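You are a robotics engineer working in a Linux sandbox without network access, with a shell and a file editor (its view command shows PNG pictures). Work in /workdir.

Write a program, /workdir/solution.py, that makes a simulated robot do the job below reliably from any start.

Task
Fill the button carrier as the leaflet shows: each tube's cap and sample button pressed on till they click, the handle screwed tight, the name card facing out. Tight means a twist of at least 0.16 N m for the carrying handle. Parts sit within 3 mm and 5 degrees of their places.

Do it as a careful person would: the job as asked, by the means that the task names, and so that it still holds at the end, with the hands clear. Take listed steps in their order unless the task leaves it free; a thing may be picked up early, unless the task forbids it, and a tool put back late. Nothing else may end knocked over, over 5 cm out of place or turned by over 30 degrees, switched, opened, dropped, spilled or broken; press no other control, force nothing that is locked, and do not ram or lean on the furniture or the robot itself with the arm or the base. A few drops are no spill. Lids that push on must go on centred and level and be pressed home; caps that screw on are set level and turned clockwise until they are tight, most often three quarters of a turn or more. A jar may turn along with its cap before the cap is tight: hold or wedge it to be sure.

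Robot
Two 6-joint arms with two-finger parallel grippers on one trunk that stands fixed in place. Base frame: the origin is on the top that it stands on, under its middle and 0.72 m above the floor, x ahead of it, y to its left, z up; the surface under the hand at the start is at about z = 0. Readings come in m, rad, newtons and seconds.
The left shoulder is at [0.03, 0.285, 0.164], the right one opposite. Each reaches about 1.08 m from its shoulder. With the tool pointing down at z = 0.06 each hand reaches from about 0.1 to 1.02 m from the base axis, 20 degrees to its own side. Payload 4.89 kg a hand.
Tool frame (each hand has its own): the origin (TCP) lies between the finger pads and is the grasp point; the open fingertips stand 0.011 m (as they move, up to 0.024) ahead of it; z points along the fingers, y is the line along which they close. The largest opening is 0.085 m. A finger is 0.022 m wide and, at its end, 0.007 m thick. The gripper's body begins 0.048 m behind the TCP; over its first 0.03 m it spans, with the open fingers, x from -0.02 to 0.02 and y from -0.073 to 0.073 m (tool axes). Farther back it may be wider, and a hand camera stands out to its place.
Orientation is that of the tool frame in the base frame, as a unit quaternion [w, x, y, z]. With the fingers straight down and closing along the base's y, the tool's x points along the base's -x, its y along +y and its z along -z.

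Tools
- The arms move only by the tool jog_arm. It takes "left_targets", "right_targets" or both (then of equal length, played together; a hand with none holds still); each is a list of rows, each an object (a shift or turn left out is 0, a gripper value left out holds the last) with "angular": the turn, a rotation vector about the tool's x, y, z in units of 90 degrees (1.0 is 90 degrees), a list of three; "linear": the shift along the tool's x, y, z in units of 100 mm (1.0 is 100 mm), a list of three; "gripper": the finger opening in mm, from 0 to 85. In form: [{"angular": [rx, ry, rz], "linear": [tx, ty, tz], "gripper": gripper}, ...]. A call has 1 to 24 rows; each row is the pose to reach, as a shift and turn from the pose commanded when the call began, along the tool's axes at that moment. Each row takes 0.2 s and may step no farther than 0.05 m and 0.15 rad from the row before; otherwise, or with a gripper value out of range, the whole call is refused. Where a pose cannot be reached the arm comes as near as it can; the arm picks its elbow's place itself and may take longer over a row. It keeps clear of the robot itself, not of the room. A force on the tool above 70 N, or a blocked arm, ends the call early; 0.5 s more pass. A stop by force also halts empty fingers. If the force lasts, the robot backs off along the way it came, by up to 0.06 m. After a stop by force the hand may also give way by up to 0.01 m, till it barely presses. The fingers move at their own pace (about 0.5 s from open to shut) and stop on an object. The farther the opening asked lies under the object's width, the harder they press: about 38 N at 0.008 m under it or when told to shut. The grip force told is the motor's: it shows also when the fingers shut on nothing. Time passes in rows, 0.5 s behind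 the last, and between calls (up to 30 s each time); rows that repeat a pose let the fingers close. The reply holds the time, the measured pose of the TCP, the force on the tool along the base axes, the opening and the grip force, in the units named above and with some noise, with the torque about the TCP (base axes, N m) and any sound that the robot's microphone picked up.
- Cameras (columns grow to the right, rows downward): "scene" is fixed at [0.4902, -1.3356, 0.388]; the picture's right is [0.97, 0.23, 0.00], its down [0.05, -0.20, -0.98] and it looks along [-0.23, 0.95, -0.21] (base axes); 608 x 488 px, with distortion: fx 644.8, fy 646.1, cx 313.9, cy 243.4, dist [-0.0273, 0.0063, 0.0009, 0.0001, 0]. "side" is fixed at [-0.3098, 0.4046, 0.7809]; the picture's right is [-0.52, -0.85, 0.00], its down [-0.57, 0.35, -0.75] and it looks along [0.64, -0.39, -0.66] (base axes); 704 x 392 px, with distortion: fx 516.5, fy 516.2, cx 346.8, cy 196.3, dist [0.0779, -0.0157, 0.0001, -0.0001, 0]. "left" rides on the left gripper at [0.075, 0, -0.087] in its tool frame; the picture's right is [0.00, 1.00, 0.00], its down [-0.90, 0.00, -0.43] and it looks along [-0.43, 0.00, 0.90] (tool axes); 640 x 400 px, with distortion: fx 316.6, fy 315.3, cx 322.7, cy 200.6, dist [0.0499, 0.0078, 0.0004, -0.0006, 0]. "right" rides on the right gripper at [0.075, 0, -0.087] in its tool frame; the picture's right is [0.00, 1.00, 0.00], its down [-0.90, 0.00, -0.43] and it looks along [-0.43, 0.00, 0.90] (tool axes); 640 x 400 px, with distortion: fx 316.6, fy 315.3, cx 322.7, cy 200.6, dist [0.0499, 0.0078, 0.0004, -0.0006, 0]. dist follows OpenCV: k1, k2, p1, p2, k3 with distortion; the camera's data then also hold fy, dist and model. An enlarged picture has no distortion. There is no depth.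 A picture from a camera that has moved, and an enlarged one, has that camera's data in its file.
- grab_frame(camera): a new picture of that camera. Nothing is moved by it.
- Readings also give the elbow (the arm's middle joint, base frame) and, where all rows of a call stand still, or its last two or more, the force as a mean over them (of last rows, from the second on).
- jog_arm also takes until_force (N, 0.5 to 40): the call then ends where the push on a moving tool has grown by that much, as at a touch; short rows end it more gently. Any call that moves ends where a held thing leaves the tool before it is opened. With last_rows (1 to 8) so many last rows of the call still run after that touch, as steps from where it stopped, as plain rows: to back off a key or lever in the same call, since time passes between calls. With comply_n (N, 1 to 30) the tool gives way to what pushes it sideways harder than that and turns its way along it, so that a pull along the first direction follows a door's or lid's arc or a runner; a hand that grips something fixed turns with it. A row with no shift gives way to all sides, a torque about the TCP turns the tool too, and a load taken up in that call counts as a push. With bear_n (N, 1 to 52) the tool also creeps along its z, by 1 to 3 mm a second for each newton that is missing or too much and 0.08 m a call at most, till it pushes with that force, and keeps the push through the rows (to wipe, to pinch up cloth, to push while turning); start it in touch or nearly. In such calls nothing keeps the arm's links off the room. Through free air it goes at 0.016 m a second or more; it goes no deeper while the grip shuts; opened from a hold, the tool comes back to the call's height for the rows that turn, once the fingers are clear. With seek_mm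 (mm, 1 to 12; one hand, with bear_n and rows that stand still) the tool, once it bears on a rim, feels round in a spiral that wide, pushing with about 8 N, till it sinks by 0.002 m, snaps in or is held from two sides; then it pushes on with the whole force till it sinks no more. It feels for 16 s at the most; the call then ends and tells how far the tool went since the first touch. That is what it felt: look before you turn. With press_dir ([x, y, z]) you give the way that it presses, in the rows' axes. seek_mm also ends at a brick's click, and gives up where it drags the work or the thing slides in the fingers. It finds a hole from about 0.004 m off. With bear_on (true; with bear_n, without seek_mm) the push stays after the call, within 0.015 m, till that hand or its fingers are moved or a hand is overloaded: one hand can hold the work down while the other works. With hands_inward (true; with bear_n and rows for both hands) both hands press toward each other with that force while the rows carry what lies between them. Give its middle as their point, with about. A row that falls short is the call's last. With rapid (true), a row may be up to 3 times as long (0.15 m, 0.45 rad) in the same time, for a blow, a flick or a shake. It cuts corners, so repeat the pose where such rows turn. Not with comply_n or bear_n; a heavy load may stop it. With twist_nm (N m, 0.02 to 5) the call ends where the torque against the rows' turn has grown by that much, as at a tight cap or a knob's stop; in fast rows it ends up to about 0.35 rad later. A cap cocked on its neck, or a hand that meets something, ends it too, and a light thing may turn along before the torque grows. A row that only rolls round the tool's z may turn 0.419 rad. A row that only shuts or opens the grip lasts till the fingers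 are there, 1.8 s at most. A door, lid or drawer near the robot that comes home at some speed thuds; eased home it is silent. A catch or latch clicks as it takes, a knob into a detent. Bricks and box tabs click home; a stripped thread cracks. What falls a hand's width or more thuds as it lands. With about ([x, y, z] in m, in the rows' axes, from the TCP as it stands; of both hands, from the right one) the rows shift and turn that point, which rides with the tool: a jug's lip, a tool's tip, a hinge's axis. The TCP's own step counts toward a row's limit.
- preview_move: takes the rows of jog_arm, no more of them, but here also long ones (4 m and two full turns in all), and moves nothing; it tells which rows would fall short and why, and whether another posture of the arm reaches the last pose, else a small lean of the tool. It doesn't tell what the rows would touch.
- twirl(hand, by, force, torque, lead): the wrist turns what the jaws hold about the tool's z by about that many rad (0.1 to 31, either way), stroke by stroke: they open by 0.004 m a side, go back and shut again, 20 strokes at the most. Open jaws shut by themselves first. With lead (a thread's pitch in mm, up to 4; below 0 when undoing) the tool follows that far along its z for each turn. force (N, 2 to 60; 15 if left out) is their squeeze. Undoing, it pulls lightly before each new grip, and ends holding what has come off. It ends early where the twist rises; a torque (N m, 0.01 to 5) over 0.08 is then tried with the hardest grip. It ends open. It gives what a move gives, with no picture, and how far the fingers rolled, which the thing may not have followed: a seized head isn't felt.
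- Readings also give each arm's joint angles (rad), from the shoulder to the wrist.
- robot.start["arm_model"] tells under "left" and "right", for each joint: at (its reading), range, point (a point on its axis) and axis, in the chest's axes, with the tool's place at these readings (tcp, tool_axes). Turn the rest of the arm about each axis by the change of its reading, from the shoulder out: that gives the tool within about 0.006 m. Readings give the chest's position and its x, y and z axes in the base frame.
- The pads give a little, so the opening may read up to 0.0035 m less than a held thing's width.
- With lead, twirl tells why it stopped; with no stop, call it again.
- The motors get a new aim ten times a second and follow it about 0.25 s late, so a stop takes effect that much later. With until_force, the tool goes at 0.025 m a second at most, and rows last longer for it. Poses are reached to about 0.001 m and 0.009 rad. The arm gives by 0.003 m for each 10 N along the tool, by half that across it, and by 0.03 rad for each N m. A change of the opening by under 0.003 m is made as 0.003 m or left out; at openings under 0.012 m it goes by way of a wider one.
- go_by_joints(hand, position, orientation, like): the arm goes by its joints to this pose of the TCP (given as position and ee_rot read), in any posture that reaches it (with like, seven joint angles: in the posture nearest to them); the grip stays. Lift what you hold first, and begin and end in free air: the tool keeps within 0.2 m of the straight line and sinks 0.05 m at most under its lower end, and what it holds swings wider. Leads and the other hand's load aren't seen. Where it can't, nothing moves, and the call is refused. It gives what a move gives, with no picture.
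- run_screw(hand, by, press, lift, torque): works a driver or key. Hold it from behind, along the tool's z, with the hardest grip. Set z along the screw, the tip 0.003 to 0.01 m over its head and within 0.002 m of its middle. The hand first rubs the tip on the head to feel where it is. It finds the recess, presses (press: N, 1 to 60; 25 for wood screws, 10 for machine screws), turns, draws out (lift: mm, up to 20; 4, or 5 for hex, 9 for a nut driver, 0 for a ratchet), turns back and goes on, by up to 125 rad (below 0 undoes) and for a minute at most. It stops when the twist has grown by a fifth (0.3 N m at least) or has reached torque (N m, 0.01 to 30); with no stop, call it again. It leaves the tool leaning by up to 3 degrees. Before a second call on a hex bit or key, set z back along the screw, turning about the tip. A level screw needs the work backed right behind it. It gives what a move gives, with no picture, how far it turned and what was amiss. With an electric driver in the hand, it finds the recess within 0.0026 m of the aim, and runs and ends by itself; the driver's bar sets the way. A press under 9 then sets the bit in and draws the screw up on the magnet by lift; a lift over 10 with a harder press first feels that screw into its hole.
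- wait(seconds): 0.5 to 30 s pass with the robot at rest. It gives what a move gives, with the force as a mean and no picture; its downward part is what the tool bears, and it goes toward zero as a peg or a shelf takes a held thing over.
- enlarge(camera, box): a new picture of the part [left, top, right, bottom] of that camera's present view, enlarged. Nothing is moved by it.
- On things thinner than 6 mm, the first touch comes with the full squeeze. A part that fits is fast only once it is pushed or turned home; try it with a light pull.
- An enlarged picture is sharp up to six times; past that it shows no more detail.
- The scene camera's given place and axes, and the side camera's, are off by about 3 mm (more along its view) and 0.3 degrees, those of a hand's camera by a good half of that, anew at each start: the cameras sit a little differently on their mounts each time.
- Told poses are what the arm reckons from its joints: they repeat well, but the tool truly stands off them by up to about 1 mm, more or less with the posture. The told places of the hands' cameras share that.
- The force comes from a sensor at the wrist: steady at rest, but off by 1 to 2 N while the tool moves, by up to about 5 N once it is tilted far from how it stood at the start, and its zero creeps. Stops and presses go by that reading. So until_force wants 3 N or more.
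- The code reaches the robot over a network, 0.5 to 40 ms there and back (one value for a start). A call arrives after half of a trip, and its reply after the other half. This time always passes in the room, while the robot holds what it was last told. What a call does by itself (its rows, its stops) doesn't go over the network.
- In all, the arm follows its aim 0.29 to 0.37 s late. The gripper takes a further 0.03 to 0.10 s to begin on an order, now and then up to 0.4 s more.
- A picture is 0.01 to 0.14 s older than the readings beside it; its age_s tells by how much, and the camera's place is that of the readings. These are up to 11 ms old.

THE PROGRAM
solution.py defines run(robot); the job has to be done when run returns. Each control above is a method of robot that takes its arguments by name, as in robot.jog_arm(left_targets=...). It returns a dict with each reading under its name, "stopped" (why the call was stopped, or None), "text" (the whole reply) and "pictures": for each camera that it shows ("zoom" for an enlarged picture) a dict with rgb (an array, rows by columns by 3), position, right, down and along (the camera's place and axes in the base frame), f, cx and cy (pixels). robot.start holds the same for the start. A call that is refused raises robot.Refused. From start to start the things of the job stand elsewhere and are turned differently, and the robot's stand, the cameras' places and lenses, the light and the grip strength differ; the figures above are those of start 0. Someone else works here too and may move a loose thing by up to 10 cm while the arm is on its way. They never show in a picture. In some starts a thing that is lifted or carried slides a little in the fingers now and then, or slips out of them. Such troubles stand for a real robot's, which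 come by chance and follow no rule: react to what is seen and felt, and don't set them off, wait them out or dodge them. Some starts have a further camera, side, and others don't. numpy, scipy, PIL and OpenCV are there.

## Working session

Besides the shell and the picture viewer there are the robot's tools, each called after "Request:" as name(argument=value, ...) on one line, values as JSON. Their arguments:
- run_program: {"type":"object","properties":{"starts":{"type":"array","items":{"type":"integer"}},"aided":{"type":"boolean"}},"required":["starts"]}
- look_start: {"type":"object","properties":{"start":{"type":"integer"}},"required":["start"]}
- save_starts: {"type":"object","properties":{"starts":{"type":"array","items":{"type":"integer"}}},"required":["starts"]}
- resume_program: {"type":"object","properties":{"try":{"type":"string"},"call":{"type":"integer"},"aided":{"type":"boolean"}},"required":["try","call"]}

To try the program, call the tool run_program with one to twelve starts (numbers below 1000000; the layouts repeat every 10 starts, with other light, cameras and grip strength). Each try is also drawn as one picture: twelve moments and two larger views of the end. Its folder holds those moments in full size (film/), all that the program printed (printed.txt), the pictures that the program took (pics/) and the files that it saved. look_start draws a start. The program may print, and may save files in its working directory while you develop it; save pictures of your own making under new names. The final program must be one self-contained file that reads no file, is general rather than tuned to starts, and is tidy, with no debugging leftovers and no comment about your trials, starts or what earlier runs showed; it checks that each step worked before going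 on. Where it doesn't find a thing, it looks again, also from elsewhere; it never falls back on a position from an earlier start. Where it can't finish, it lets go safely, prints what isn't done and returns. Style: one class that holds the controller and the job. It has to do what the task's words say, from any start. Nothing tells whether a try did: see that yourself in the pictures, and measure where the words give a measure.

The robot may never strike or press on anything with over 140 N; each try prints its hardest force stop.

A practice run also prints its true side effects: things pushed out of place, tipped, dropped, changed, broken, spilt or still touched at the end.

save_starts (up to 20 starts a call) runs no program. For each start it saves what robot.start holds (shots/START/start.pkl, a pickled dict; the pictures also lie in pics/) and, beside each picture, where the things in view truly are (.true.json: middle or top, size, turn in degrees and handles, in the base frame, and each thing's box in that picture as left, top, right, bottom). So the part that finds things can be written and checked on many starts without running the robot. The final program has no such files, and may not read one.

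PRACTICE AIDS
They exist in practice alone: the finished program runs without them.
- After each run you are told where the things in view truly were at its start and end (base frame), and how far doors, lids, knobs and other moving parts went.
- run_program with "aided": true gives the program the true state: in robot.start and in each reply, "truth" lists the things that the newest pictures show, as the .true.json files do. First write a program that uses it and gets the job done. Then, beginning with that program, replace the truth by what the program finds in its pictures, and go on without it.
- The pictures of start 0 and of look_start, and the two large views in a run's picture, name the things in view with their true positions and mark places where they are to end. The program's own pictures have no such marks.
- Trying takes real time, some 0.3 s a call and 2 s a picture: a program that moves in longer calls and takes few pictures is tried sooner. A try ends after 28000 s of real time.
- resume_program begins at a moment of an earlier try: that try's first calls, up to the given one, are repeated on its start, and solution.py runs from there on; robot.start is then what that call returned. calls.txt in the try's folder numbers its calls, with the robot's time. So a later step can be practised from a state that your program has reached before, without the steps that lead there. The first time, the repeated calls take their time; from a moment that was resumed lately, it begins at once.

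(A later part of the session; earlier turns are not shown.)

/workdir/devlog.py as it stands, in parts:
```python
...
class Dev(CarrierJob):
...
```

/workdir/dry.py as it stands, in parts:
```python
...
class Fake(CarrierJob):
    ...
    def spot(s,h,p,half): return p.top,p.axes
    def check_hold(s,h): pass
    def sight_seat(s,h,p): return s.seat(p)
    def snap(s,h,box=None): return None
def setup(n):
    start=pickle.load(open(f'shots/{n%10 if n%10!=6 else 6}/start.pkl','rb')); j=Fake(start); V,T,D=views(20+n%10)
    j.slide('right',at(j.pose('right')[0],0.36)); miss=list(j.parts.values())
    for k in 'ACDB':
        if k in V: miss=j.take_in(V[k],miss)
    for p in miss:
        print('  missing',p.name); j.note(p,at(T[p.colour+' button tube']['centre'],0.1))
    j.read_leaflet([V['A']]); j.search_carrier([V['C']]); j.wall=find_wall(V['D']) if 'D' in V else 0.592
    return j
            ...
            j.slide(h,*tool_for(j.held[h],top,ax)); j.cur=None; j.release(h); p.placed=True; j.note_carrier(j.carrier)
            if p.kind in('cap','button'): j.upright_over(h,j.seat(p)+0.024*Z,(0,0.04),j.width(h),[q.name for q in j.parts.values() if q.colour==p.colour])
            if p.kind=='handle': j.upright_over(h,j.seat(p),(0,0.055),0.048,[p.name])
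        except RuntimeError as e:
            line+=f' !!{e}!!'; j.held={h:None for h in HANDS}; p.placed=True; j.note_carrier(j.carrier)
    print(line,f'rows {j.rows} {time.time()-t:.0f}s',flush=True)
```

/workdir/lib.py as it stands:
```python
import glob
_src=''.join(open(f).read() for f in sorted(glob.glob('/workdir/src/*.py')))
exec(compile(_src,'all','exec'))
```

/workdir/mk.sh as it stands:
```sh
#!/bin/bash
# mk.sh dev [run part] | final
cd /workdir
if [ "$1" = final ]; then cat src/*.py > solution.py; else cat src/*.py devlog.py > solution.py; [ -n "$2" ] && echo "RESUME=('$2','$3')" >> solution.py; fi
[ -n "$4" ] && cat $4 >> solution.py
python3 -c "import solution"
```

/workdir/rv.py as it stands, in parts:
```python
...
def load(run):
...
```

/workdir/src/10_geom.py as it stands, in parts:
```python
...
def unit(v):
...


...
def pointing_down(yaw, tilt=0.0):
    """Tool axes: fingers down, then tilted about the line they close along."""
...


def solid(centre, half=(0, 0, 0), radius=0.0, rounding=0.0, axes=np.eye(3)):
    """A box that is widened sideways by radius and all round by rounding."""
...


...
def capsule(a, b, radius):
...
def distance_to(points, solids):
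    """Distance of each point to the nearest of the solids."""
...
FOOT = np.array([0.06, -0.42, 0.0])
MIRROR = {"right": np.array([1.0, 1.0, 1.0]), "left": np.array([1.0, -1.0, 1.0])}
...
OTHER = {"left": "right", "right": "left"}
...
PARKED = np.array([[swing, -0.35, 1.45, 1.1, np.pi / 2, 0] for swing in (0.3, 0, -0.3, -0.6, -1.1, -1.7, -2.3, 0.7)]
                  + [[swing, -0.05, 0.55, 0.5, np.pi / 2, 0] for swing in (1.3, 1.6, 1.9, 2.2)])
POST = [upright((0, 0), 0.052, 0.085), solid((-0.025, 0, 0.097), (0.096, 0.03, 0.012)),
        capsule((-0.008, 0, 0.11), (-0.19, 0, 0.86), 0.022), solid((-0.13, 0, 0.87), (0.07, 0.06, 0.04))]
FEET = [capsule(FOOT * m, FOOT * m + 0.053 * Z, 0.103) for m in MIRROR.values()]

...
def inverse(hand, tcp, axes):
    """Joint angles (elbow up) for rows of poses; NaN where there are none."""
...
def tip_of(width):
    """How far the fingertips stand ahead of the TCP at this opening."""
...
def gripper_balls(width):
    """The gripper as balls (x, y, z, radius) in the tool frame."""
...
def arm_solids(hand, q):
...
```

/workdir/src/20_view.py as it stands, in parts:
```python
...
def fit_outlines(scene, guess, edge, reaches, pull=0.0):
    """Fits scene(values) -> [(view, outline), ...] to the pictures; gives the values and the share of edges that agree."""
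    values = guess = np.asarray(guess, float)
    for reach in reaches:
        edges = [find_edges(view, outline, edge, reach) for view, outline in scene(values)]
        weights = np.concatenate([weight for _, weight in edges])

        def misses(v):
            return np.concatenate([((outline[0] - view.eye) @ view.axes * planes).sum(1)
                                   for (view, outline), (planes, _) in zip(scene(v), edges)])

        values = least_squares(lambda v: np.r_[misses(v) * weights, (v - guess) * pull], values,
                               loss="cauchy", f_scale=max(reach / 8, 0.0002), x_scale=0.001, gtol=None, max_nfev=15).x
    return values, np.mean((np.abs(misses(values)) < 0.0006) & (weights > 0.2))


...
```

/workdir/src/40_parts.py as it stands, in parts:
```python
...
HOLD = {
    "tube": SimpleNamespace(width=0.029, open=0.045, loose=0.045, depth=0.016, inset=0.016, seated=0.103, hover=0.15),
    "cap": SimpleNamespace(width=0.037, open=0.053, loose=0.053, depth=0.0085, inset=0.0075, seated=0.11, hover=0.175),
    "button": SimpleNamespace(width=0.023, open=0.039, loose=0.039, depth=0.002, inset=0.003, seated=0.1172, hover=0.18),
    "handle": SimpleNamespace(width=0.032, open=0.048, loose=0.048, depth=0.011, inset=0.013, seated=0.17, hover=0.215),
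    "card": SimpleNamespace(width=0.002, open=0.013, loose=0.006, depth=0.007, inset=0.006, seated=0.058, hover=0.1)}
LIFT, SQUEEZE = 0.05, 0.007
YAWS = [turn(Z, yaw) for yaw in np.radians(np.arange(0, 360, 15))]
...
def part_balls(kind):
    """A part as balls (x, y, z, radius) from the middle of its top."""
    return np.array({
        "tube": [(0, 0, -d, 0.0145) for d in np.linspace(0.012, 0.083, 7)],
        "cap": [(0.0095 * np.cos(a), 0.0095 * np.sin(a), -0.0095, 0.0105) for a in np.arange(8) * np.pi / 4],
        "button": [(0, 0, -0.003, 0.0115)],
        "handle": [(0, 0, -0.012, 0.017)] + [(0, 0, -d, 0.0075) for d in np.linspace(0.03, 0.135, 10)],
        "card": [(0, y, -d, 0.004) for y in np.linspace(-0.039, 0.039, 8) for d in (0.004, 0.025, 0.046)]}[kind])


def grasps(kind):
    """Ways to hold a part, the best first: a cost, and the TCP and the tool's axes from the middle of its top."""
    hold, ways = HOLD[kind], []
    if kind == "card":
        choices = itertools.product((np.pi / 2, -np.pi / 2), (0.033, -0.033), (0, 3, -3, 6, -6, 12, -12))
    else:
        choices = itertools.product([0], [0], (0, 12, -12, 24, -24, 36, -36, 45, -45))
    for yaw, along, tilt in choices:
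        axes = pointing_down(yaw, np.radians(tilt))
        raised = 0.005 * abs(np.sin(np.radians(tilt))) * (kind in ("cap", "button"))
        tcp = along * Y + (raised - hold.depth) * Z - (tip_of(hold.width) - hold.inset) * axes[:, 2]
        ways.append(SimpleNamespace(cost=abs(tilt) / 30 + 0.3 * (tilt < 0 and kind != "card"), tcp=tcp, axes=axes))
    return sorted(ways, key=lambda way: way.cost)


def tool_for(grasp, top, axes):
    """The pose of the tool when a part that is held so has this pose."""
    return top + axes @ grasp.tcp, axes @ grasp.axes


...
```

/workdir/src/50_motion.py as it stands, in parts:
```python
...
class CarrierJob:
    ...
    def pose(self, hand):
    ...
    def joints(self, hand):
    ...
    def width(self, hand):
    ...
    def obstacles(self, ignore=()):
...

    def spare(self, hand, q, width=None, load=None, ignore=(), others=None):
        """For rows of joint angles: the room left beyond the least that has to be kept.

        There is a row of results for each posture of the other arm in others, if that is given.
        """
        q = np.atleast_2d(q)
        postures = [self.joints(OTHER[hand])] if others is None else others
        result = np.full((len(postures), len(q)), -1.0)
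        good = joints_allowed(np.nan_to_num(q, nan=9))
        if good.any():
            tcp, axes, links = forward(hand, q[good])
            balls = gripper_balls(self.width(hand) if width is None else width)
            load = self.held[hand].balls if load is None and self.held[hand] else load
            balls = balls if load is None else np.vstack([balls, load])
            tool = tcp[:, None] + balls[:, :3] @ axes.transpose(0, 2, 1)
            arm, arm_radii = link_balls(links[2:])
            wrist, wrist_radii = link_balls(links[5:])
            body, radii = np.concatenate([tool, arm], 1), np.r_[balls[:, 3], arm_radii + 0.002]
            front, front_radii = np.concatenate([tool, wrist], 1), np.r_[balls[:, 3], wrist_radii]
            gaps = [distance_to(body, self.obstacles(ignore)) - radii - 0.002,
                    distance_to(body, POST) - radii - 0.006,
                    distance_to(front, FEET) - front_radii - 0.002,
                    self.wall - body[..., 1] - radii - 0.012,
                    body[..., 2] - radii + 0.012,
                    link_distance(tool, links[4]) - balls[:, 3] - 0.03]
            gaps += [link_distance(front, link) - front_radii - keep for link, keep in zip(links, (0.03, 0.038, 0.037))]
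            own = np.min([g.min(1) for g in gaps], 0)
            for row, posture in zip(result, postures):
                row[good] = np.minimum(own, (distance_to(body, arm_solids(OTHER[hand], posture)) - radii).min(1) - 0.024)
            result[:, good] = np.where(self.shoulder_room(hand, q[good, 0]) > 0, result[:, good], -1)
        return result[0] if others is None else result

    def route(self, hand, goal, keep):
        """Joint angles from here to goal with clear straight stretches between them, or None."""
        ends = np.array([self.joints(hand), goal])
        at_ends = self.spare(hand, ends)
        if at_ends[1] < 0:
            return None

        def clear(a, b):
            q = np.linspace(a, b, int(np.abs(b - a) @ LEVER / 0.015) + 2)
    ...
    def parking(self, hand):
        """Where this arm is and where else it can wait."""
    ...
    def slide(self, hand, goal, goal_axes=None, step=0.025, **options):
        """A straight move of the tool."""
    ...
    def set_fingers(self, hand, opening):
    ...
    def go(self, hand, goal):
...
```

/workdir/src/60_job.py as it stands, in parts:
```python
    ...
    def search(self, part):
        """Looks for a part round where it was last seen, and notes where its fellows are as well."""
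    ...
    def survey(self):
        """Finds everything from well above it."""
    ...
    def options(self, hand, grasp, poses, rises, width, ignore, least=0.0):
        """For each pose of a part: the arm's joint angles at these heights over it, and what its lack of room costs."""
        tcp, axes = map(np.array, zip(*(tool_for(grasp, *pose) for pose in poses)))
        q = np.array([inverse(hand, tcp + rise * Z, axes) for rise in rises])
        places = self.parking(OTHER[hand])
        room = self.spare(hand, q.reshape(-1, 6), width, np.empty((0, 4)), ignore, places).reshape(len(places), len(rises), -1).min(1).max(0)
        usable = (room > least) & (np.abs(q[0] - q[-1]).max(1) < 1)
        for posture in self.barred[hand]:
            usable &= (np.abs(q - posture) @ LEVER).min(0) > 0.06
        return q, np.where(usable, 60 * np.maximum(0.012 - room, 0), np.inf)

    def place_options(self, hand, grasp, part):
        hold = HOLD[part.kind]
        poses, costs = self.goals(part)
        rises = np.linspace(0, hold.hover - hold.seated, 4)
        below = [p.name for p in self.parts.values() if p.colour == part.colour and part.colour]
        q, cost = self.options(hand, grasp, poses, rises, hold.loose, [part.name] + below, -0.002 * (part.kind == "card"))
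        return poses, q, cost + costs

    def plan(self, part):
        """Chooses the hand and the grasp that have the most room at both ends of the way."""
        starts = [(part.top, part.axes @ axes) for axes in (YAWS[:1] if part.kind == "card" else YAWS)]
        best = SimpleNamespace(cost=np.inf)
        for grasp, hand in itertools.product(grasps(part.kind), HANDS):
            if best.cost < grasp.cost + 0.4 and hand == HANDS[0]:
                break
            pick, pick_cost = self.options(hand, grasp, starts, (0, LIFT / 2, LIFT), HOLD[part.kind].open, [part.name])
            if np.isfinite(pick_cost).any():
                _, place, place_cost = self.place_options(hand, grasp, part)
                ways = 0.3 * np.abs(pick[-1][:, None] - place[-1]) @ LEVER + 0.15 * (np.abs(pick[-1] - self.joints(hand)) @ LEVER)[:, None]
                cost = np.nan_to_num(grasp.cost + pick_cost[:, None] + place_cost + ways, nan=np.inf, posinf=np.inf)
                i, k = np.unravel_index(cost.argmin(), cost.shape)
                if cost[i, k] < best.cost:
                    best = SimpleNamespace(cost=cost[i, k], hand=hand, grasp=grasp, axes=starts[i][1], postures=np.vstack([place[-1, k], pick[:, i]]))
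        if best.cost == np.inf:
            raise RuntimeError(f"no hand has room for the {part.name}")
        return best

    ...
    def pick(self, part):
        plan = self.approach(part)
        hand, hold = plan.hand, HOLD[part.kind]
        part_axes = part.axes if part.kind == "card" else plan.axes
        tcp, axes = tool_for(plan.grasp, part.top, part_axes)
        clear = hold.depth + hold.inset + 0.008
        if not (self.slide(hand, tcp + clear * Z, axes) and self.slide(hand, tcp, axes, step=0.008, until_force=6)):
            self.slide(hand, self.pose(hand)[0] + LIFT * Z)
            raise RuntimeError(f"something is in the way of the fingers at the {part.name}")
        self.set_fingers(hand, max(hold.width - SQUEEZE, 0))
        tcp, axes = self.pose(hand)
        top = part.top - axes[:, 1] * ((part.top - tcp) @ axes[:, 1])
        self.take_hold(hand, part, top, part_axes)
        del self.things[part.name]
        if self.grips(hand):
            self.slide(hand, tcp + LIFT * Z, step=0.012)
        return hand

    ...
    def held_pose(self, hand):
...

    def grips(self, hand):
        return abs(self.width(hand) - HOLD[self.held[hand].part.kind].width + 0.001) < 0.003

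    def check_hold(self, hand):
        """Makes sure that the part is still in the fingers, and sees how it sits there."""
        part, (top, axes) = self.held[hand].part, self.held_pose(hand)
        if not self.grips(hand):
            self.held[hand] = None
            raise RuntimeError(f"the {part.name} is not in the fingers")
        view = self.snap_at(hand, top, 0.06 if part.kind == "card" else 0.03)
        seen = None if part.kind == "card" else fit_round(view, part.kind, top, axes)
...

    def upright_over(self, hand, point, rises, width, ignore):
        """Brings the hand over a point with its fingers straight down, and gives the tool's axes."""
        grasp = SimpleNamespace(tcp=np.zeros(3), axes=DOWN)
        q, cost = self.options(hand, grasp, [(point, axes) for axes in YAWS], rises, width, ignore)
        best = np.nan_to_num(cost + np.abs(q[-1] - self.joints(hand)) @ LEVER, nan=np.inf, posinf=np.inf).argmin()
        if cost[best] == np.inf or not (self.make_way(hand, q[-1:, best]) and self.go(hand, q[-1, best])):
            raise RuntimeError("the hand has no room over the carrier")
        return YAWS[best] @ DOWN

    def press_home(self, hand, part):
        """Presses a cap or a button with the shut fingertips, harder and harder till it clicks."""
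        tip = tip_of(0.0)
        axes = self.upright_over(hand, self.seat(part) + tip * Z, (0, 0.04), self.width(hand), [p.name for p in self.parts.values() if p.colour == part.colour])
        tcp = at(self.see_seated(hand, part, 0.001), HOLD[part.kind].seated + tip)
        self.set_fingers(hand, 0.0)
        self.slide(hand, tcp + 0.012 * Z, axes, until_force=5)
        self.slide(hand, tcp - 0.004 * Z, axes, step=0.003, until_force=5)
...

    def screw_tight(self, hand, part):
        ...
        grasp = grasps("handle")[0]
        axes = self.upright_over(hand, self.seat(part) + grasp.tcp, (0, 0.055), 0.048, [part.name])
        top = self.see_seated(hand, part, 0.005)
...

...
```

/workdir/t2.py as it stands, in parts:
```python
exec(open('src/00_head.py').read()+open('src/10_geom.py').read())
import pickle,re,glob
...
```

```bash
cd /workdir && python3 - <<'E'
p='src/20_view.py'; s=open(p).read()
s=s.replace('''        values = least_squares(lambda v: np.r_[misses(v) * weights, (v - guess) * pull], values,
                               loss="cauchy", f_scale=max(reach / 8, 0.0002), x_scale=0.001, gtol=None, max_nfev=15).x''','''        values = values + least_squares(lambda d: np.r_[misses(values + d) * weights, (values + d - guess) * pull], 0 * values,
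                                        loss="cauchy", f_scale=max(reach / 8, 0.0002), x_scale=0.001, gtol=None, max_nfev=15).x''')
open(p,'w').write(s)
E
cat > x.py <<'E'
def extra(j): pass
def run(robot):
    j=Dev(robot); j.survey(); rng=np.random.default_rng(1); out=[]; hand='left'; other='right'; base=FOOT
    print(j.go(other,PARKED[9]))
    for n in range(60):
        w=rng.choice([0.045,0.053,0.085]); a0=rng.uniform(0,1.6); tilt=rng.choice([-12,-24,-36,-45,24,36]); yaw=a0+rng.uniform(-0.7,0.7)+np.pi*(tilt<0)
        ax=pointing_down(yaw,np.radians(tilt))
        if ax[:2,2]@[np.cos(a0),np.sin(a0)]>0: ax=pointing_down(yaw+np.pi,np.radians(tilt))
        q=inverse(hand,np.array([0.22,-0.25,0.16]),ax)[0]
        if not np.isfinite(q).all(): continue
        j.set_fingers(hand,w)
        if not j.go(hand,q): continue
        for k in range(6):
            a=a0+rng.uniform(-0.4,0.4); d=np.array([np.cos(a),np.sin(a),0]); z=rng.choice([0.008,0.008,0.03,0.06,0.09])
            R=np.arange(0.2,0.05,-0.001); P=base+R[:,None]*d+z*Z-tip_of(w)*ax[:,2]; b=gripper_balls(w)
            g=(distance_to(P[:,None]+b[:,:3]@ax.T,FEET)-b[:,3]).min(1); i=np.argmax(g<0)
            poses=[(P[0],ax)]+[(P[i]+t*d,ax) for t in np.arange(0.016,-0.017,-0.0015)]
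            tcp,axes=j.pose(hand)
            rows=[{"linear":(10*(p-tcp)@axes).tolist(),"angular":(Rotation.from_matrix(axes.T@r).as_rotvec()*2/np.pi).tolist()} for p,r in poses]
            r=robot.preview_move(**{hand+'_targets':rows})
            out.append(dict(hand=hand,qo=j.joints(other),poses=poses,text=r['text'],w=w,z=z,tilt=tilt,a=a))
    pickle.dump(out,open('prev.pkl','wb')); print(len(out))
E
./mk.sh dev "" "" x.py
```

```text
(no output)
```

Request:
run_program(starts=[30])

```text
start 30: the program ran to its end; ended at 496 s after 535 calls; force stops 0; side effects: none; picture: runs/019_start30/film.png
truly, at the start (base frame, m): pink button tube middle [0.281, 0.287, 0.053], turned -105.0 degrees; yellow button tube middle [0.33, 0.203, 0.053], turned -105.0 degrees; teal button tube middle [0.263, 0.221, 0.053], turned -105.0 degrees; blue button tube middle [0.366, 0.334, 0.053], turned -105.0 degrees; purple button tube middle [0.299, 0.353, 0.053], turned -105.0 degrees; orange button tube middle [0.348, 0.269, 0.053], turned -105.0 degrees; name card middle [0.099, 0.274, 0.033], turned -98.0 degrees; pink cap middle [0.224, -0.29, 0.01], turned 165.0 degrees; pink sample button middle [0.302, -0.297, 0.018], turned -177.0 degrees; yellow cap middle [0.168, -0.373, 0.01], turned -160.0 degrees; yellow sample button middle [0.307, -0.396, 0.018], turned -177.0 degrees; teal cap middle [0.232, -0.169, 0.01], turned -173.0 degrees; teal sample button middle [0.299, -0.247, 0.018], turned -177.0 degrees; blue cap middle [0.092, -0.276, 0.01], turned 170.0 degrees; blue sample button middle [0.31, -0.446, 0.018], turned -177.0 degrees; purple cap middle [0.238, -0.352, 0.01], turned -180.0 degrees
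truly, at the end (base frame, m): pink button tube middle [0.281, 0.287, 0.053], turned -105.0 degrees; yellow button tube middle [0.33, 0.203, 0.053], turned -105.0 degrees; teal button tube middle [0.263, 0.221, 0.053], turned -105.0 degrees; blue button tube middle [0.366, 0.334, 0.053], turned -105.0 degrees; purple button tube middle [0.299, 0.353, 0.053], turned -105.0 degrees; orange button tube middle [0.348, 0.269, 0.053], turned -105.0 degrees; name card middle [0.099, 0.274, 0.033], turned -98.0 degrees; pink cap middle [0.224, -0.29, 0.01], turned 165.0 degrees; pink sample button middle [0.302, -0.297, 0.018], turned -177.0 degrees; yellow cap middle [0.168, -0.373, 0.01], turned -160.0 degrees; yellow sample button middle [0.307, -0.396, 0.018], turned -177.0 degrees; teal cap middle [0.232, -0.169, 0.01], turned -173.0 degrees; teal sample button middle [0.299, -0.247, 0.018], turned -177.0 degrees; blue cap middle [0.092, -0.276, 0.01], turned 170.0 degrees; blue sample button middle [0.31, -0.446, 0.018], turned -177.0 degrees; purple cap middle [0.238, -0.352, 0.01], turned -180.0 degrees
True
354
```

```bash
cd /workdir && cat > t18.py <<'E'
from lib import *
import pickle,re,collections
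np.set_printoptions(precision=4,suppress=True,linewidth=170)
D=pickle.load(open('runs/019_start30/prev.pkl','rb')); B=[]; C=collections.Counter()
for e in D:
    m=re.search(r'row (\d+): ([^;]*); short by ([\d.]+) m',e['text'])
    if not m: C['none']+=1; continue
    i=int(m[1])-1; C[m[2][:40],i<2]+=1
    if i<2 or 'body' not in m[2]: continue
    p,ax=e['poses'][i]; d=unit(e['poses'][-1][0]-e['poses'][1][0]); e['p']=p-float(m[3])*d; e['ax']=ax; e['sh']=float(m[3]); B.append(e)
print(C); print(collections.Counter(e['sh'] for e in B))
rows=[]
for e in B:
    b=gripper_balls(e['w']); P=e['p']+b[:,:3]@e['ax'].T; g=distance_to(P,FEET)-b[:,3]; k=g.argmin()
    b2=gripper_balls(0.085); P2=e['p']+b2[:,:3]@e['ax'].T; g2=distance_to(P2,FEET)-b2[:,3]
    rows.append(np.r_[e['w'],e['z'],e['tilt'],g[k],g2.min(),P[k,2],b[k,:3],e['a']])
R=np.array(rows)
for w in np.unique(R[:,0]):
    for z in np.unique(R[:,1]):
        m=(R[:,0]==w)&(R[:,1]==z)
        if m.any(): print(w,z,m.sum(),np.percentile(R[m,3],[0,25,50,75,100])*1e3,np.percentile(R[m,4],[0,50,100])*1e3)
for t in np.unique(R[:,2]):
    m=(R[:,2]==t)&(R[:,1]<0.04); print(t,m.sum(),np.percentile(R[m,3],[0,25,50,75,100])*1e3)
pickle.dump(B,open('bound.pkl','wb'))
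E
python3 t18.py
```

```text
Counter({("the arm would meet the robot's body", False): 165, 'none': 100, ('the arm would meet the other arm', False): 68, ("the arm would meet the robot's body", True): 15, ('joint 3 at its end (1 is at the shoulder', True): 4, ('joint 6 at its end (1 is at the shoulder', True): 2})
Counter({0.004: 105, 0.003: 55, 0.005: 5})
0.045 0.008 20 [-11.534  -10.6875  -9.0154  -5.7979  -1.1506] [-16.1396  -8.8568  -1.9786]
0.045 0.03 13 [-10.1776  -8.3588  -0.6233   1.6468   4.0262] [-17.9032  -1.0533  12.9087]
0.045 0.06 19 [-10.7428  -4.7698  -0.4652   2.285    4.5557] [-15.9722   7.4095  16.5924]
0.045 0.09 1 [7.2213 7.2213 7.2213 7.2213 7.2213] [18.7015 18.7015 18.7015]
0.053 0.008 19 [-11.5816 -10.3036  -8.1314  -5.4019  -2.5734] [-12.7739  -9.8533   3.5609]
0.053 0.03 22 [-8.3635 -4.0209 -0.0662  2.5914  3.3619] [-11.9237   2.9606  14.4834]
0.053 0.06 22 [-9.7606 -3.5606  1.4934  2.8382  4.2044] [-12.972    5.8265  12.9988]
0.085 0.008 8 [-12.7244 -10.4863  -9.0538  -7.127   -5.3772] [-12.7244  -9.0538  -5.3772]
0.085 0.03 29 [-10.5224  -5.4842  -0.9698   1.7651   2.9342] [-10.5224  -0.9698   2.9342]
0.085 0.06 12 [-9.0558 -2.9864  2.1906  3.0683  3.2024] [-9.0558  2.1906  3.2024]
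-45.0 13 [-10.5224  -8.3635  -3.8061   1.6468   3.0015]
-36.0 12 [-11.534  -10.6875 -10.0597   1.5309   4.0262]
-24.0 37 [-12.7244  -8.5622  -6.0076  -0.9612   3.1006]
-12.0 17 [-11.5816  -7.9653  -6.1726  -2.5734   2.8161]
24.0 11 [-8.1314 -6.6025 -4.7955 -0.887   2.8023]
36.0 21 [-11.442   -8.3588  -0.1378   1.4304   2.5905]
```

```bash
cd /workdir && cat > t20.py <<'E'
from lib import *
import pickle
np.set_printoptions(precision=4,suppress=True,linewidth=170)
B=pickle.load(open('bound.pkl','rb'))
PP=[(e['p']+gripper_balls(e['w'])[:,:3]@e['ax'].T,gripper_balls(e['w'])) for e in B]
mk=lambda x:solid((0.06,-0.42,x[0]),(0,0,abs(x[1])),0,x[2])
f=lambda x:np.array([(distance_to(P,[mk(x)])-b[:,3]).min() for P,b in PP]); s=least_squares(f,[0.05,0.01,0.1],x_scale=0.01); print(s.x,np.percentile(s.fun,[0,10,50,90,100])*1e3)
K=np.array([b[(distance_to(P,[mk(s.x)])-b[:,3]).argmin()] for P,b in PP]); tip=np.array([tip_of(e['w']) for e in B]); key=np.round((tip-K[:,2])*1e3/4)*4
for k in np.unique(key):
    m=key==k; print(k,m.sum(),np.percentile(s.fun[m],[0,25,50,75,100])*1e3,K[m][0])
m=key<8
for e,r,(P,b) in list(zip(np.array(B)[m],s.fun[m],[p for p,k in zip(PP,m) if k]))[::3]:
    k=(distance_to(P,[mk(s.x)])-b[:,3]).argmin(); print(e['w'],e['z'],e['tilt'],round(e['a'],2),round(r*1e3,1),((P[k]-FOOT)*1e3).round(), (unit(FOOT+0.05*Z-P[k])@e['ax']).round(2))
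E
python3 t20.py
```

```text
[ 0.0541 -0.      0.1019] [-9.8219 -5.9452  0.9521  4.8356  7.9005]
4.0 140 [-9.8219 -2.9594  1.3185  3.8363  7.9005] [-0.006   0.0315  0.0155  0.005 ]
16.0 9 [-6.4949 -2.5685  0.1399  1.2332  3.9722] [-0.006   0.048  -0.0039  0.0055]
36.0 3 [1.3025 2.1389 2.9753 3.6143 4.2533] [-0.006   0.0335 -0.0165  0.007 ]
56.0 11 [-8.8289 -5.7137 -4.     -1.0798  4.4587] [ 0.006  -0.0485 -0.0335  0.008 ]
104.0 1 [-5.3699 -5.3699 -5.3699 -5.3699 -5.3699] [-0.042  0.    -0.094  0.02 ]
116.0 1 [1.5073 1.5073 1.5073 1.5073 1.5073] [-0.042  0.    -0.094  0.02 ]
0.053 0.03 -45 1.56 -3.3 [28. 98. 38.] [-0.76  0.27  0.59]
0.085 0.03 -24 1.02 -1.0 [89. 55. 37.] [-0.87 -0.42  0.25]
0.085 0.03 -24 1.65 -3.5 [28. 98. 37.] [-0.92  0.3   0.27]
0.053 0.03 -12 0.5 2.2 [78. 75. 36.] [-1.   -0.02  0.08]
0.053 0.06 -24 -0.22 2.0 [108.   4.  67.] [-0.83 -0.17  0.54]
0.053 0.06 36 1.01 4.2 [82. 74. 68.] [0.7  0.07 0.71]
0.053 0.06 36 0.45 2.5 [82. 71. 68.] [0.7  0.09 0.71]
0.053 0.06 -12 1.26 3.9 [58. 94. 66.] [-0.92  0.17  0.34]
0.085 0.06 36 0.35 3.8 [110.  -7.  68.] [0.7  0.11 0.7 ]
0.045 0.06 36 1.45 1.9 [-13. 107.  68.] [ 0.7  -0.05  0.71]
0.085 0.06 -45 1.47 4.0 [51. 97. 68.] [-0.58  0.12  0.81]
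0.085 0.03 -45 1.09 1.6 [86. 64. 38.] [-0.74 -0.32  0.58]
0.085 0.008 -24 0.48 0.1 [100.   0.  15.] [-0.97 -0.24  0.07]
0.053 0.008 -36 1.2 -2.0 [57. 79. 16.] [-0.9   0.36  0.24]
0.053 0.06 -36 1.3 2.3 [49. 97. 68.] [-0.59  0.51  0.63]
0.053 0.06 -12 0.02 -5.9 [97. 27. 66.] [-0.9  -0.26  0.35]
0.045 0.09 -12 -0.1 7.9 [100. -38.  96.] [-0.8  -0.19  0.57]
0.045 0.03 -36 1.07 4.7 [73. 83. 38.] [-0.85  0.23  0.48]
0.053 0.03 24 0.4 -3.3 [100.  23.  37.] [ 0.75 -0.64  0.19]
0.085 0.06 36 0.62 -0.8 [104.  17.  68.] [0.67 0.29 0.69]
0.085 0.008 -24 1.25 2.9 [71. 74. 15.] [-0.99 -0.15  0.09]
0.053 0.03 -45 0.76 -6.0 [88. 46. 38.] [-0.77  0.22  0.6 ]
0.045 0.008 -36 -0.27 -2.2 [97. -4. 16.] [-0.92 -0.3   0.26]
0.085 0.008 -24 1.58 -1.7 [36. 91. 15.] [-0.97  0.25  0.06]
0.085 0.03 -24 1.15 3.1 [82. 71. 37.] [-0.93 -0.22  0.29]
0.085 0.03 -24 0.72 -3.8 [99. 24. 37.] [-0.89 -0.38  0.26]
0.053 0.06 -24 0.67 1.0 [100.  39.  67.] [-0.81 -0.22  0.53]
0.045 0.06 -36 0.19 -6.8 [94. 31. 68.] [-0.39 -0.78  0.5 ]
0.045 0.06 -36 1.33 -3.0 [ -2. 103.  68.] [-0.69  0.11  0.71]
0.053 0.06 24 1.22 4.1 [62. 91. 67.] [ 0.82 -0.19  0.53]
0.053 0.06 -45 1.65 -7.5 [12. 98. 68.] [-0.42  0.61  0.67]
0.053 0.03 36 0.29 2.3 [90. 59. 38.] [ 0.85 -0.24  0.47]
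0.053 0.06 -24 0.84 2.8 [51. 96. 67.] [-0.82 -0.2   0.53]
0.085 0.03 36 1.47 4.9 [52. 97. 38.] [ 0.87 -0.03  0.49]
0.045 0.008 -36 1.18 -1.8 [59. 78. 16.] [-0.96  0.06  0.28]
0.045 0.06 -36 1.49 -3.7 [29. 98. 68.] [-0.63  0.41  0.66]
0.053 0.03 -24 1.42 2.9 [ 43. 100.  37.] [-0.95  0.13  0.29]
0.053 0.008 -24 0.98 -1.6 [26. 94. 15.] [-0.97  0.25  0.06]
0.085 0.03 -45 0.24 5.2 [86. 70. 38.] [-0.71  0.42  0.56]
0.085 0.03 24 0.66 4.9 [57. 95. 37.] [0.94 0.15 0.29]
0.045 0.06 36 0.69 5.5 [68. 88. 68.] [0.69 0.2  0.69]
0.045 0.008 36 0.34 -2.9 [83. 49. 16.] [0.83 0.52 0.19]
0.045 0.03 -45 1.09 3.9 [64. 89. 38.] [-0.57  0.7   0.42]
0.053 0.03 -24 1.23 -3.7 [  5. 102.  37.] [-0.95  0.08  0.29]
0.045 0.06 -36 0.16 4.8 [111.  -8.  68.] [-0.7   0.07  0.71]
0.085 0.03 36 1.58 1.4 [ 38. 100.  38.] [ 0.85 -0.22  0.48]
0.045 0.008 36 1.16 -3.0 [61. 74. 16.] [0.96 0.06 0.28]
```

```bash
cd /workdir && python3 - <<'E'
p='src/10_geom.py'; s=open(p).read()
s=s.replace("FEET = [capsule(FOOT * m, FOOT * m + 0.053 * Z, 0.103) for m in MIRROR.values()]","FEET = [capsule(FOOT * m + 0.052 * Z, FOOT * m + 0.058 * Z, 0.106) for m in MIRROR.values()]")
open(p,'w').write(s)
p='src/50_motion.py'; s=open(p).read()
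s=s.replace("distance_to(front, FEET) - front_radii - 0.002","distance_to(front, FEET) - front_radii").replace("- radii).min(1) - 0.024)","- radii).min(1) - 0.026)")
open(p,'w').write(s)
p='src/40_parts.py'; s=open(p).read()
a=s.index('def grasps(kind)'); b=s.index('def tool_for')
s=s[:a]+'''def grasps(kind):
    """Ways to hold a part, the best first: a cost, the TCP and the tool's axes from the middle of its top, and the way up."""
    hold, ways = HOLD[kind], []
    if kind == "card":
        choices = itertools.product((90, -90), (0, 3, -3, 6, -6, 12, -12), (0.033 * Y, -0.033 * Y))
    else:
        choices = [(0, tilt, back * np.sign(tilt) * X) for tilt in (0, 12, -12, 24, -24, 36, -36, 45, -45)
                   for back in ((0, 0.005) if kind == "cap" and tilt else (0,))]
    for yaw, tilt, aside in choices:
        axes = pointing_down(*np.radians([yaw, tilt]))
        raised = 0.005 * abs(axes[2, 0]) * (kind in ("cap", "button"))
        tcp = aside + (raised - hold.depth) * Z - (tip_of(hold.width) - hold.inset) * axes[:, 2]
        cost = abs(tilt) / 30 + (kind != "card") * (0.3 * (tilt < 0) + 80 * norm(aside))
        ways.append(SimpleNamespace(cost=cost, tcp=tcp, axes=axes, up=-axes[:, 2] if kind == "cap" else Z))
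    return sorted(ways, key=lambda way: way.cost)


'''+s[b:]
open(p,'w').write(s)
p='src/60_job.py'; s=open(p).read()
s=s.replace('''        """For each pose of a part: the arm's joint angles at these heights over it, and what its lack of room costs."""
        tcp, axes = map(np.array, zip(*(tool_for(grasp, *pose) for pose in poses)))
        q = np.array([inverse(hand, tcp + rise * Z, axes) for rise in rises])''','''        """For each pose of a part: the arm's joint angles with the tool raised so, and what its lack of room costs."""
        tcp, axes = map(np.array, zip(*(tool_for(grasp, *pose) for pose in poses)))
        q = np.array([inverse(hand, tcp + rise, axes) for rise in rises])''')
s=s.replace("rises = np.linspace(0, hold.hover - hold.seated, 4)","rises = np.linspace(0 * Z, (hold.hover - hold.seated) * Z, 4)")
s=s.replace('''            pick, pick_cost = self.options(hand, grasp, starts, (0, LIFT / 2, LIFT), HOLD[part.kind].open, [part.name])''','''            ups = np.array([axes @ grasp.up for _, axes in starts])
            pick, pick_cost = self.options(hand, grasp, starts, np.linspace(0 * ups, LIFT * ups, 4), HOLD[part.kind].open, [part.name])''')
s=s.replace('''        clear = hold.depth + hold.inset + 0.008
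        if not (self.slide(hand, tcp + clear * Z, axes) and self.slide(hand, tcp, axes, step=0.008, until_force=6)):
            self.slide(hand, self.pose(hand)[0] + LIFT * Z)''','''        up, clear = part_axes @ plan.grasp.up, hold.depth + hold.inset + 0.01
        if not (self.slide(hand, tcp + clear * up, axes) and self.slide(hand, tcp, axes, step=0.008, until_force=6)):
            self.slide(hand, tcp + LIFT * up)''')
s=s.replace('''        if self.grips(hand):
            self.slide(hand, tcp + LIFT * Z, step=0.012)
        return hand''','''        self.slide(hand, tcp + LIFT * up, step=0.012)
        self.check_grip(hand)
        return hand''')
s=s.replace('''    def grips(self, hand):
        return abs(self.width(hand) - HOLD[self.held[hand].part.kind].width + 0.001) < 0.003

    def check_hold(self, hand):
        """Makes sure that the part is still in the fingers, and sees how it sits there."""
        part, (top, axes) = self.held[hand].part, self.held_pose(hand)
        if not self.grips(hand):
            self.held[hand] = None
            raise RuntimeError(f"the {part.name} is not in the fingers")
''','''    def check_grip(self, hand):
        part = self.held[hand].part
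        if not -min(0.004, HOLD[part.kind].width / 2) < self.width(hand) - HOLD[part.kind].width < 0.002:
            self.held[hand] = None
            raise RuntimeError(f"the {part.name} is not in the fingers")

    def check_hold(self, hand):
        """Makes sure that the part is still in the fingers, and sees how it sits there."""
        part, (top, axes) = self.held[hand].part, self.held_pose(hand)
        self.check_grip(hand)
''')
s=s.replace("[(point, axes) for axes in YAWS], rises, width, ignore)","[(point, axes) for axes in YAWS], (0 * Z, rise * Z), width, ignore)").replace("def upright_over(self, hand, point, rises, width, ignore)","def upright_over(self, hand, point, rise, width, ignore)")
s=s.replace("tip * Z, (0, 0.04),","tip * Z, 0.04,").replace("grasp.tcp, (0, 0.055), 0.048","grasp.tcp, 0.055, 0.048")
open(p,'w').write(s)
s=open('dry.py').read().replace("(0,0.04)","0.04").replace("(0,0.055)","0.055").replace("    def check_hold(s,h): pass","    def check_hold(s,h): pass\n    def check_grip(s,h): pass").replace("print('  missing',p.name); ","")
s=s.replace("line+=f' !!{e}!!';","line+=f' !!{e}!!'; pickle.dump({k:v for k,v in vars(j).items() if k not in('robot','cameras')},open(f'fail{n}.pkl','wb'));")
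open('dry.py','w').write(s)
E
python3 -c "
from lib import *
for g in grasps('cap')[:9]: print(round(g.cost,2),(g.tcp*1e3).round(1),g.up.round(2))"; ./mk.sh dev && (python3 dry.py 0 1 2 3 4 > d1.txt & python3 dry.py 5 6 7 8 9 > d2.txt; wait; cat d1.txt d2.txt)
```

```text
0.0 [0.  0.  6.9] [-0. -0.  1.]
0.4 [3.2 0.  7.6] [ 0.21 -0.    0.98]
0.7 [-3.2  0.   7.6] [-0.21 -0.    0.98]
0.8 [8.2 0.  7.6] [ 0.21 -0.    0.98]
0.8 [6.3 0.  7.6] [ 0.41 -0.    0.91]
1.1 [-8.2 -0.   7.6] [-0.21 -0.    0.98]
1.1 [-6.3  0.   7.6] [-0.41 -0.    0.91]
1.2 [9.1 0.  6.9] [ 0.59 -0.    0.81]
1.2 [11.3  0.   7.6] [ 0.41 -0.    0.91]
0: tR0/0.5 tR0/0.4 tR0/0.5 tR0/0.7 tR0/0.6 tR0/0.6 cL0/0.6 cL-24/2.1 cL0/0.3 cL0/1.1 cL0/0.6 cL0/0.5 bL0/0.5 bL0/0.7 bL0/0.3 bL12/1.1 bL0/0.3 bL0/0.5 hR0/0.4 cR0/1.2 along -33 lean 0 rows 1502 28s
1: tR0/0.4 tR0/0.3 tR0/0.4 tR0/0.5 tR0/0.5 tR0/0.5 cL0/0.6 cL-24/1.6 cL0/0.3 cL0/0.4 cL0/1.1 cL0/0.5 bL0/0.5 bL0/0.8 bL0/0.3 bL12/1.2 bL0/0.4 bL0/0.5 hR0/0.4 cR0/1.3 along -33 lean 0 rows 1482 26s
2: tL0/0.4 tL0/0.3 tL0/0.4 tL0/0.6 tR0/0.6 tR0/0.7 cL0/0.6 cL-24/2.2 cL0/0.3 cL0/0.4 cL-12/1.2 cL0/0.2 bL0/0.4 bL0/0.6 bL0/0.2 bL0/0.7 bL0/0.3 bL0/0.4 hR0/0.6 cR0/1.2 along -33 lean 0 rows 1426 28s
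3: tR0/0.4 tR0/0.3 tR0/0.5 tR0/0.6 tR0/0.6 tR0/0.5 cL0/0.6 cL-24/2.1 cL0/0.3 cL0/0.4 cL0/0.7 cL0/0.6 bL0/0.6 bL0/0.9 bL0/0.4 bR0/1.1 bR0/0.4 bL0/0.6 hR0/0.5 cR-3/1.9 along -34 lean 0 rows 1587 25s
4: tL0/0.3 tL0/0.2 tL0/0.3 tL0/0.4 tL0/0.5 tL0/0.4 cL0/0.6 cL-12/1.4 cL0/0.3 cL0/0.6 cL-12/1.4 cR0/0.5 bR0/0.5 bL0/0.6 bL0/0.3 bL0/0.7 bL0/0.4 bL0/0.4 hL12/0.7 cR-3/3.0 !!there is no room to set the card in its place!! rows 1404 24s
5: tR0/0.4 tR0/0.6 tR0/0.4 tR0/0.6 tR0/0.5 tR0/0.6 cL0/0.6 cL-24/1.8 cL0/0.2 cL-24/2.7 cL-12/1.5 cL0/0.2 bL0/0.6 bL0/0.4 bL0/0.4 bL12/1.4 bL0/0.4 bL0/0.6 hR0/0.5 cR0/1.2 along 33 lean 0 rows 1547 38s
6: tR0/0.5 tR0/0.3 tR0/0.4 tR0/0.6 tR0/0.6 tR0/0.6 cL0/0.6 cL-24/2.3 cL0/0.3 cL0/0.5 cL0/0.7 cL0/0.3 bL0/0.6 bL0/0.8 bL0/0.3 bR0/1.1 bR0/0.4 bR0/0.5 hR0/0.3 cR0/1.2 along -33 lean 0 rows 1417 24s
7: tL0/0.3 tL0/0.2 tL0/0.4 tL0/0.4 tL0/0.5 tL0/0.4 cL0/0.5 cL-24/1.8 cL0/0.3 cL0/0.6 cL0/0.6 cL0/0.5 bL0/0.5 bL0/0.7 bL0/0.3 bL0/0.9 bL0/0.4 bL0/0.5 hR0/0.5 cR0/1.3 along -33 lean 0 rows 1311 25s
8: tR0/0.6 tR0/0.4 tR0/0.5 tL0/0.8 tL0/0.8 tL0/0.7 cL0/0.6 cL0/0.7 cL0/0.3 cL0/0.6 cL0/0.7 cR0/0.4 bR0/0.6 bL0/0.7 bL0/0.4 bL0/0.8 bL0/0.4 bL0/0.5 hR0/0.4 cR0/1.2 !!there is no room to set the card in its place!! rows 1552 24s
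9: tR0/0.5 tR0/0.4 tR0/0.5 tL0/0.6 tL0/0.7 tL0/0.6 cL0/0.5 cL-24/2.3 cL0/0.2 cL0/0.3 cL0/0.7 cL0/0.2 bL0/0.5 bL0/0.8 bL0/0.3 bR0/1.1 bR0/0.4 bL0/0.5 hR0/0.4 cR0/1.3 along -33 lean 0 rows 1603 27s
```

```bash
cd /workdir && cat > t21.py <<'E'
from dry import *
np.set_printoptions(precision=1,suppress=True,linewidth=190)
for n in (4,8):
    j=Fake(pickle.load(open(f'shots/{n}/start.pkl','rb'))); vars(j).update(pickle.load(open(f'fail{n}.pkl','rb'))); p=j.parts['card',None]; h='right'
    poses,q,cost=j.place_options(h,j.held[h],p); print(n,cost,j.held[h].tcp*1e3,j.joints(h),j.joints('left'))
    pl=j.parking('left'); print(pl[:,0]); 
    for k in range(4): print(q[-1,k],j.spare(h,q[-1:,k],others=pl)[:,0]*1e3)
    print([j.route('left',x,0.004) is not None for x in pl[1:]])
E
python3 t21.py
```

```text
4 [inf 1.8 2.8 inf] [ 0.  32.1 11.1] [ 1.5  0.6  1.3  2.   1.6 -0. ] [ 2.2 -0.1  0.6  0.5  1.6 -0. ]
[ 2.2  0.3  0.  -0.3 -0.6  0.7  1.3  1.6  1.9  2.2]
[ 1.3  0.2  2.   2.3  1.6 -0.3] [-3.3 -3.3 -3.3 -3.3 -3.3 -3.3 -3.3 -3.3 -3.3 -3.3]
[ 1.3  0.2  2.   2.3  1.6 -0.3] [-4.7 -4.7 -4.7 -4.7 -4.7 -4.7 -4.7 -4.7 -4.7 -4.7]
[ 1.3  0.2  2.   2.3  1.7 -0.2] [-5.1 -5.1 -5.1 -5.1 -5.1 -5.1 -5.1 -5.1 -5.1 -5.1]
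[ 1.4  0.2  2.   2.3  1.7 -0.2] [-7.4 -7.4 -7.4 -7.4 -7.4 -7.4 -7.4 -7.4 -7.4 -7.4]
[False, False, False, False, False, False, False, True, True]
8 [0.7 1.6 2.7 inf] [ 0.  33.  11.1] [ 1.6  0.7  1.3  1.9  1.6 -0.5] [ 2.2 -0.1  0.6  0.5  1.6 -0. ]
[ 2.2  0.3  0.  -0.3 -0.6  0.7  1.3  1.6  1.9  2.2]
[ 1.3  0.2  2.   2.2  1.6 -0.3] [-1.9 -1.9 -1.9 -1.9 -1.9 -1.9 -1.9 -1.9 -1.9 -1.9]
[ 1.3  0.2  2.   2.2  1.6 -0.3] [-3.5 -3.5 -3.5 -3.5 -3.5 -3.5 -3.5 -3.5 -3.5 -3.5]
[ 1.3  0.2  2.   2.2  1.7 -0.2] [-4.6 -4.6 -4.6 -4.6 -4.6 -4.6 -4.6 -4.6 -4.6 -4.6]
[ 1.4  0.2  2.   2.2  1.7 -0.2] [-6.9 -6.9 -6.9 -6.9 -6.9 -6.9 -6.9 -6.9 -6.9 -6.9]
[False, False, False, False, False, False, False, True, True]
```

```bash
cd /workdir && python3 - <<'E'
p='src/50_motion.py'; s=open(p).read()
s=s.replace('''            balls = gripper_balls(self.width(hand) if width is None else width)
            load = self.held[hand].balls if load is None and self.held[hand] else load
            balls = balls if load is None else np.vstack([balls, load])
            tool = tcp[:, None] + balls[:, :3] @ axes.transpose(0, 2, 1)
''','''            balls = gripper_balls(self.width(hand) if width is None else width)
            tool = tcp[:, None] + balls[:, :3] @ axes.transpose(0, 2, 1)
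''')
s=s.replace('''            own = np.min([g.min(1) for g in gaps], 0)
''','''            if loaded and self.held[hand]:
                load = self.held[hand].balls
                around = self.obstacles(ignore) + POST + arm_solids(OTHER[hand], postures[0])[:2] + arm_solids(hand, q[good][0])[:1]
                gaps.append(distance_to(tcp[:, None] + load[:, :3] @ axes.transpose(0, 2, 1), around) - load[:, 3] - 0.001)
            own = np.min([g.min(1) for g in gaps], 0)
''')
print(s[s.index('def spare'):s.index('def route')])
E
```

```text
def spare(self, hand, q, width=None, load=None, ignore=(), others=None):
        """For rows of joint angles: the room left beyond the least that has to be kept.

        There is a row of results for each posture of the other arm in others, if that is given.
        """
        q = np.atleast_2d(q)
        postures = [self.joints(OTHER[hand])] if others is None else others
        result = np.full((len(postures), len(q)), -1.0)
        good = joints_allowed(np.nan_to_num(q, nan=9))
        if good.any():
            tcp, axes, links = forward(hand, q[good])
            balls = gripper_balls(self.width(hand) if width is None else width)
            tool = tcp[:, None] + balls[:, :3] @ axes.transpose(0, 2, 1)
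            arm, arm_radii = link_balls(links[2:])
            wrist, wrist_radii = link_balls(links[5:])
            body, radii = np.concatenate([tool, arm], 1), np.r_[balls[:, 3], arm_radii + 0.002]
            front, front_radii = np.concatenate([tool, wrist], 1), np.r_[balls[:, 3], wrist_radii]
            gaps = [distance_to(body, self.obstacles(ignore)) - radii - 0.002,
                    distance_to(body, POST) - radii - 0.006,
                    distance_to(front, FEET) - front_radii,
                    self.wall - body[..., 1] - radii - 0.012,
                    body[..., 2] - radii + 0.012,
                    link_distance(tool, links[4]) - balls[:, 3] - 0.03]
            gaps += [link_distance(front, link) - front_radii - keep for link, keep in zip(links, (0.03, 0.038, 0.037))]
            if loaded and self.held[hand]:
                load = self.held[hand].balls
                around = self.obstacles(ignore) + POST + arm_solids(OTHER[hand], postures[0])[:2] + arm_solids(hand, q[good][0])[:1]
                gaps.append(distance_to(tcp[:, None] + load[:, :3] @ axes.transpose(0, 2, 1), around) - load[:, 3] - 0.001)
            own = np.min([g.min(1) for g in gaps], 0)
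            for row, posture in zip(result, postures):
                row[good] = np.minimum(own, (distance_to(body, arm_solids(OTHER[hand], posture)) - radii).min(1) - 0.026)
            result[:, good] = np.where(self.shoulder_room(hand, q[good, 0]) > 0, result[:, good], -1)
        return result[0] if others is None else result

    
```

```bash
cd /workdir && python3 - <<'E'
p='src/50_motion.py'; s=open(p).read()
s=s.replace('''            balls = gripper_balls(self.width(hand) if width is None else width)
            load = self.held[hand].balls if load is None and self.held[hand] else load
            balls = balls if load is None else np.vstack([balls, load])
''','''            load = self.held[hand].balls if loaded and self.held[hand] else np.empty((0, 4))
            balls = np.vstack([load, gripper_balls(self.width(hand) if width is None else width)])
''')
s=s.replace("distance_to(body, POST) - radii - 0.006,","distance_to(body, POST) - radii - 0.006 * (np.arange(len(radii)) >= len(load)),")
s=s.replace("def spare(self, hand, q, width=None, load=None,","def spare(self, hand, q, width=None, loaded=True,")
open(p,'w').write(s)
p='src/60_job.py'; s=open(p).read()
s=s.replace("width, np.empty((0, 4)), ignore, places)","width, False, ignore, places)")
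open(p,'w').write(s)
p='src/40_parts.py'; s=open(p).read()
s=s.replace('''"card": [(0, y, -d, 0.004) for y in np.linspace(-0.039, 0.039, 8) for d in (0.004, 0.025, 0.046)]''','''"card": [(0, y, -d, 0.002) for y in np.linspace(-0.04, 0.04, 8) for d in (0.002, 0.025, 0.048)]''')
open(p,'w').write(s)
E
echo 'STOP_AFTER=None' > x.py; ./mk.sh dev 016 pink_button x.py;  python3 dry.py 4 8
```

```text
4: tL0/0.3 tL0/0.2 tL0/0.3 tL0/0.4 tL0/0.5 tL0/0.4 cL0/0.6 cL-12/1.4 cL0/0.3 cL0/0.6 cL-12/1.4 cR0/0.5 bR0/0.5 bL0/0.6 bL0/0.3 bL0/0.7 bL0/0.4 bL0/0.4 hL12/0.7 cR-3/3.0 along 32 lean 3 rows 1425 23s
8: tR0/0.6 tR0/0.4 tR0/0.5 tL0/0.8 tL0/0.8 tL0/0.7 cL0/0.6 cL0/0.7 cL0/0.3 cL0/0.6 cL0/0.7 cR0/0.4 bR0/0.6 bL0/0.7 bL0/0.4 bL0/0.8 bL0/0.4 bL0/0.5 hR0/0.4 cR0/1.2 along 33 lean 0 rows 1577 21s
```

Request:
resume_program(try="016_start30", call=264, aided=true)

```text
start 30: the program ran to its end; ended at 893 s after 173 calls; force stops 0; side effects: none; picture: runs/020_start30/film.png
truly, at the start (base frame, m): pink button tube middle [0.281, 0.287, 0.053], turned -105.0 degrees; yellow button tube middle [0.33, 0.203, 0.053], turned -105.0 degrees; teal button tube middle [0.263, 0.221, 0.053], turned -105.0 degrees; blue button tube middle [0.366, 0.334, 0.053], turned -105.0 degrees; purple button tube middle [0.299, 0.353, 0.053], turned -105.0 degrees; orange button tube middle [0.348, 0.269, 0.053], turned -105.0 degrees; name card middle [0.099, 0.274, 0.033], turned -98.0 degrees; pink cap middle [0.224, -0.29, 0.01], turned 165.0 degrees; pink sample button middle [0.302, -0.297, 0.018], turned -177.0 degrees; yellow cap middle [0.168, -0.373, 0.01], turned -160.0 degrees; yellow sample button middle [0.307, -0.396, 0.018], turned -177.0 degrees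; teal cap middle [0.232, -0.169, 0.01], turned -173.0 degrees; teal sample button middle [0.299, -0.247, 0.018], turned -177.0 degrees; blue cap middle [0.092, -0.276, 0.01], turned 170.0 degrees; blue sample button middle [0.31, -0.446, 0.018], turned -177.0 degrees; purple cap middle [0.238, -0.352, 0.01], turned -180.0 degrees
truly, at the end (base frame, m): pink button tube middle [0.252, 0.042, 0.056], turned -150.0 degrees; yellow button tube middle [0.251, -0.026, 0.056], turned -135.0 degrees; teal button tube middle [0.252, -0.093, 0.056], turned -150.0 degrees; blue button tube middle [0.168, 0.043, 0.056], turned -166.0 degrees; purple button tube middle [0.167, -0.026, 0.056], turned 180.0 degrees; orange button tube middle [0.167, -0.094, 0.056], turned -165.0 degrees; name card middle [0.126, -0.024, 0.034], turned -90.0 degrees; pink cap middle [0.252, 0.042, 0.101], turned 180.0 degrees; pink sample button middle [0.252, 0.042, 0.111], turned -161.0 degrees; yellow cap middle [0.251, -0.026, 0.101], turned 156.0 degrees; yellow sample button middle [0.251, -0.026, 0.111], turned -162.0 degrees; teal cap middle [0.252, -0.093, 0.101], turned -173.0 degrees; teal sample button middle [0.252, -0.093, 0.111], turned -176.0 degrees; blue cap middle [0.168, 0.043, 0.101], turned -175.0 degrees; blue sample button middle [0.168, 0.043, 0.111], turned -102.0 degrees; purple cap middle [0.167, -0.026, 0.101], turned -165.0 degrees
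[859|417]   twist 0.275
[893|434] END []
```

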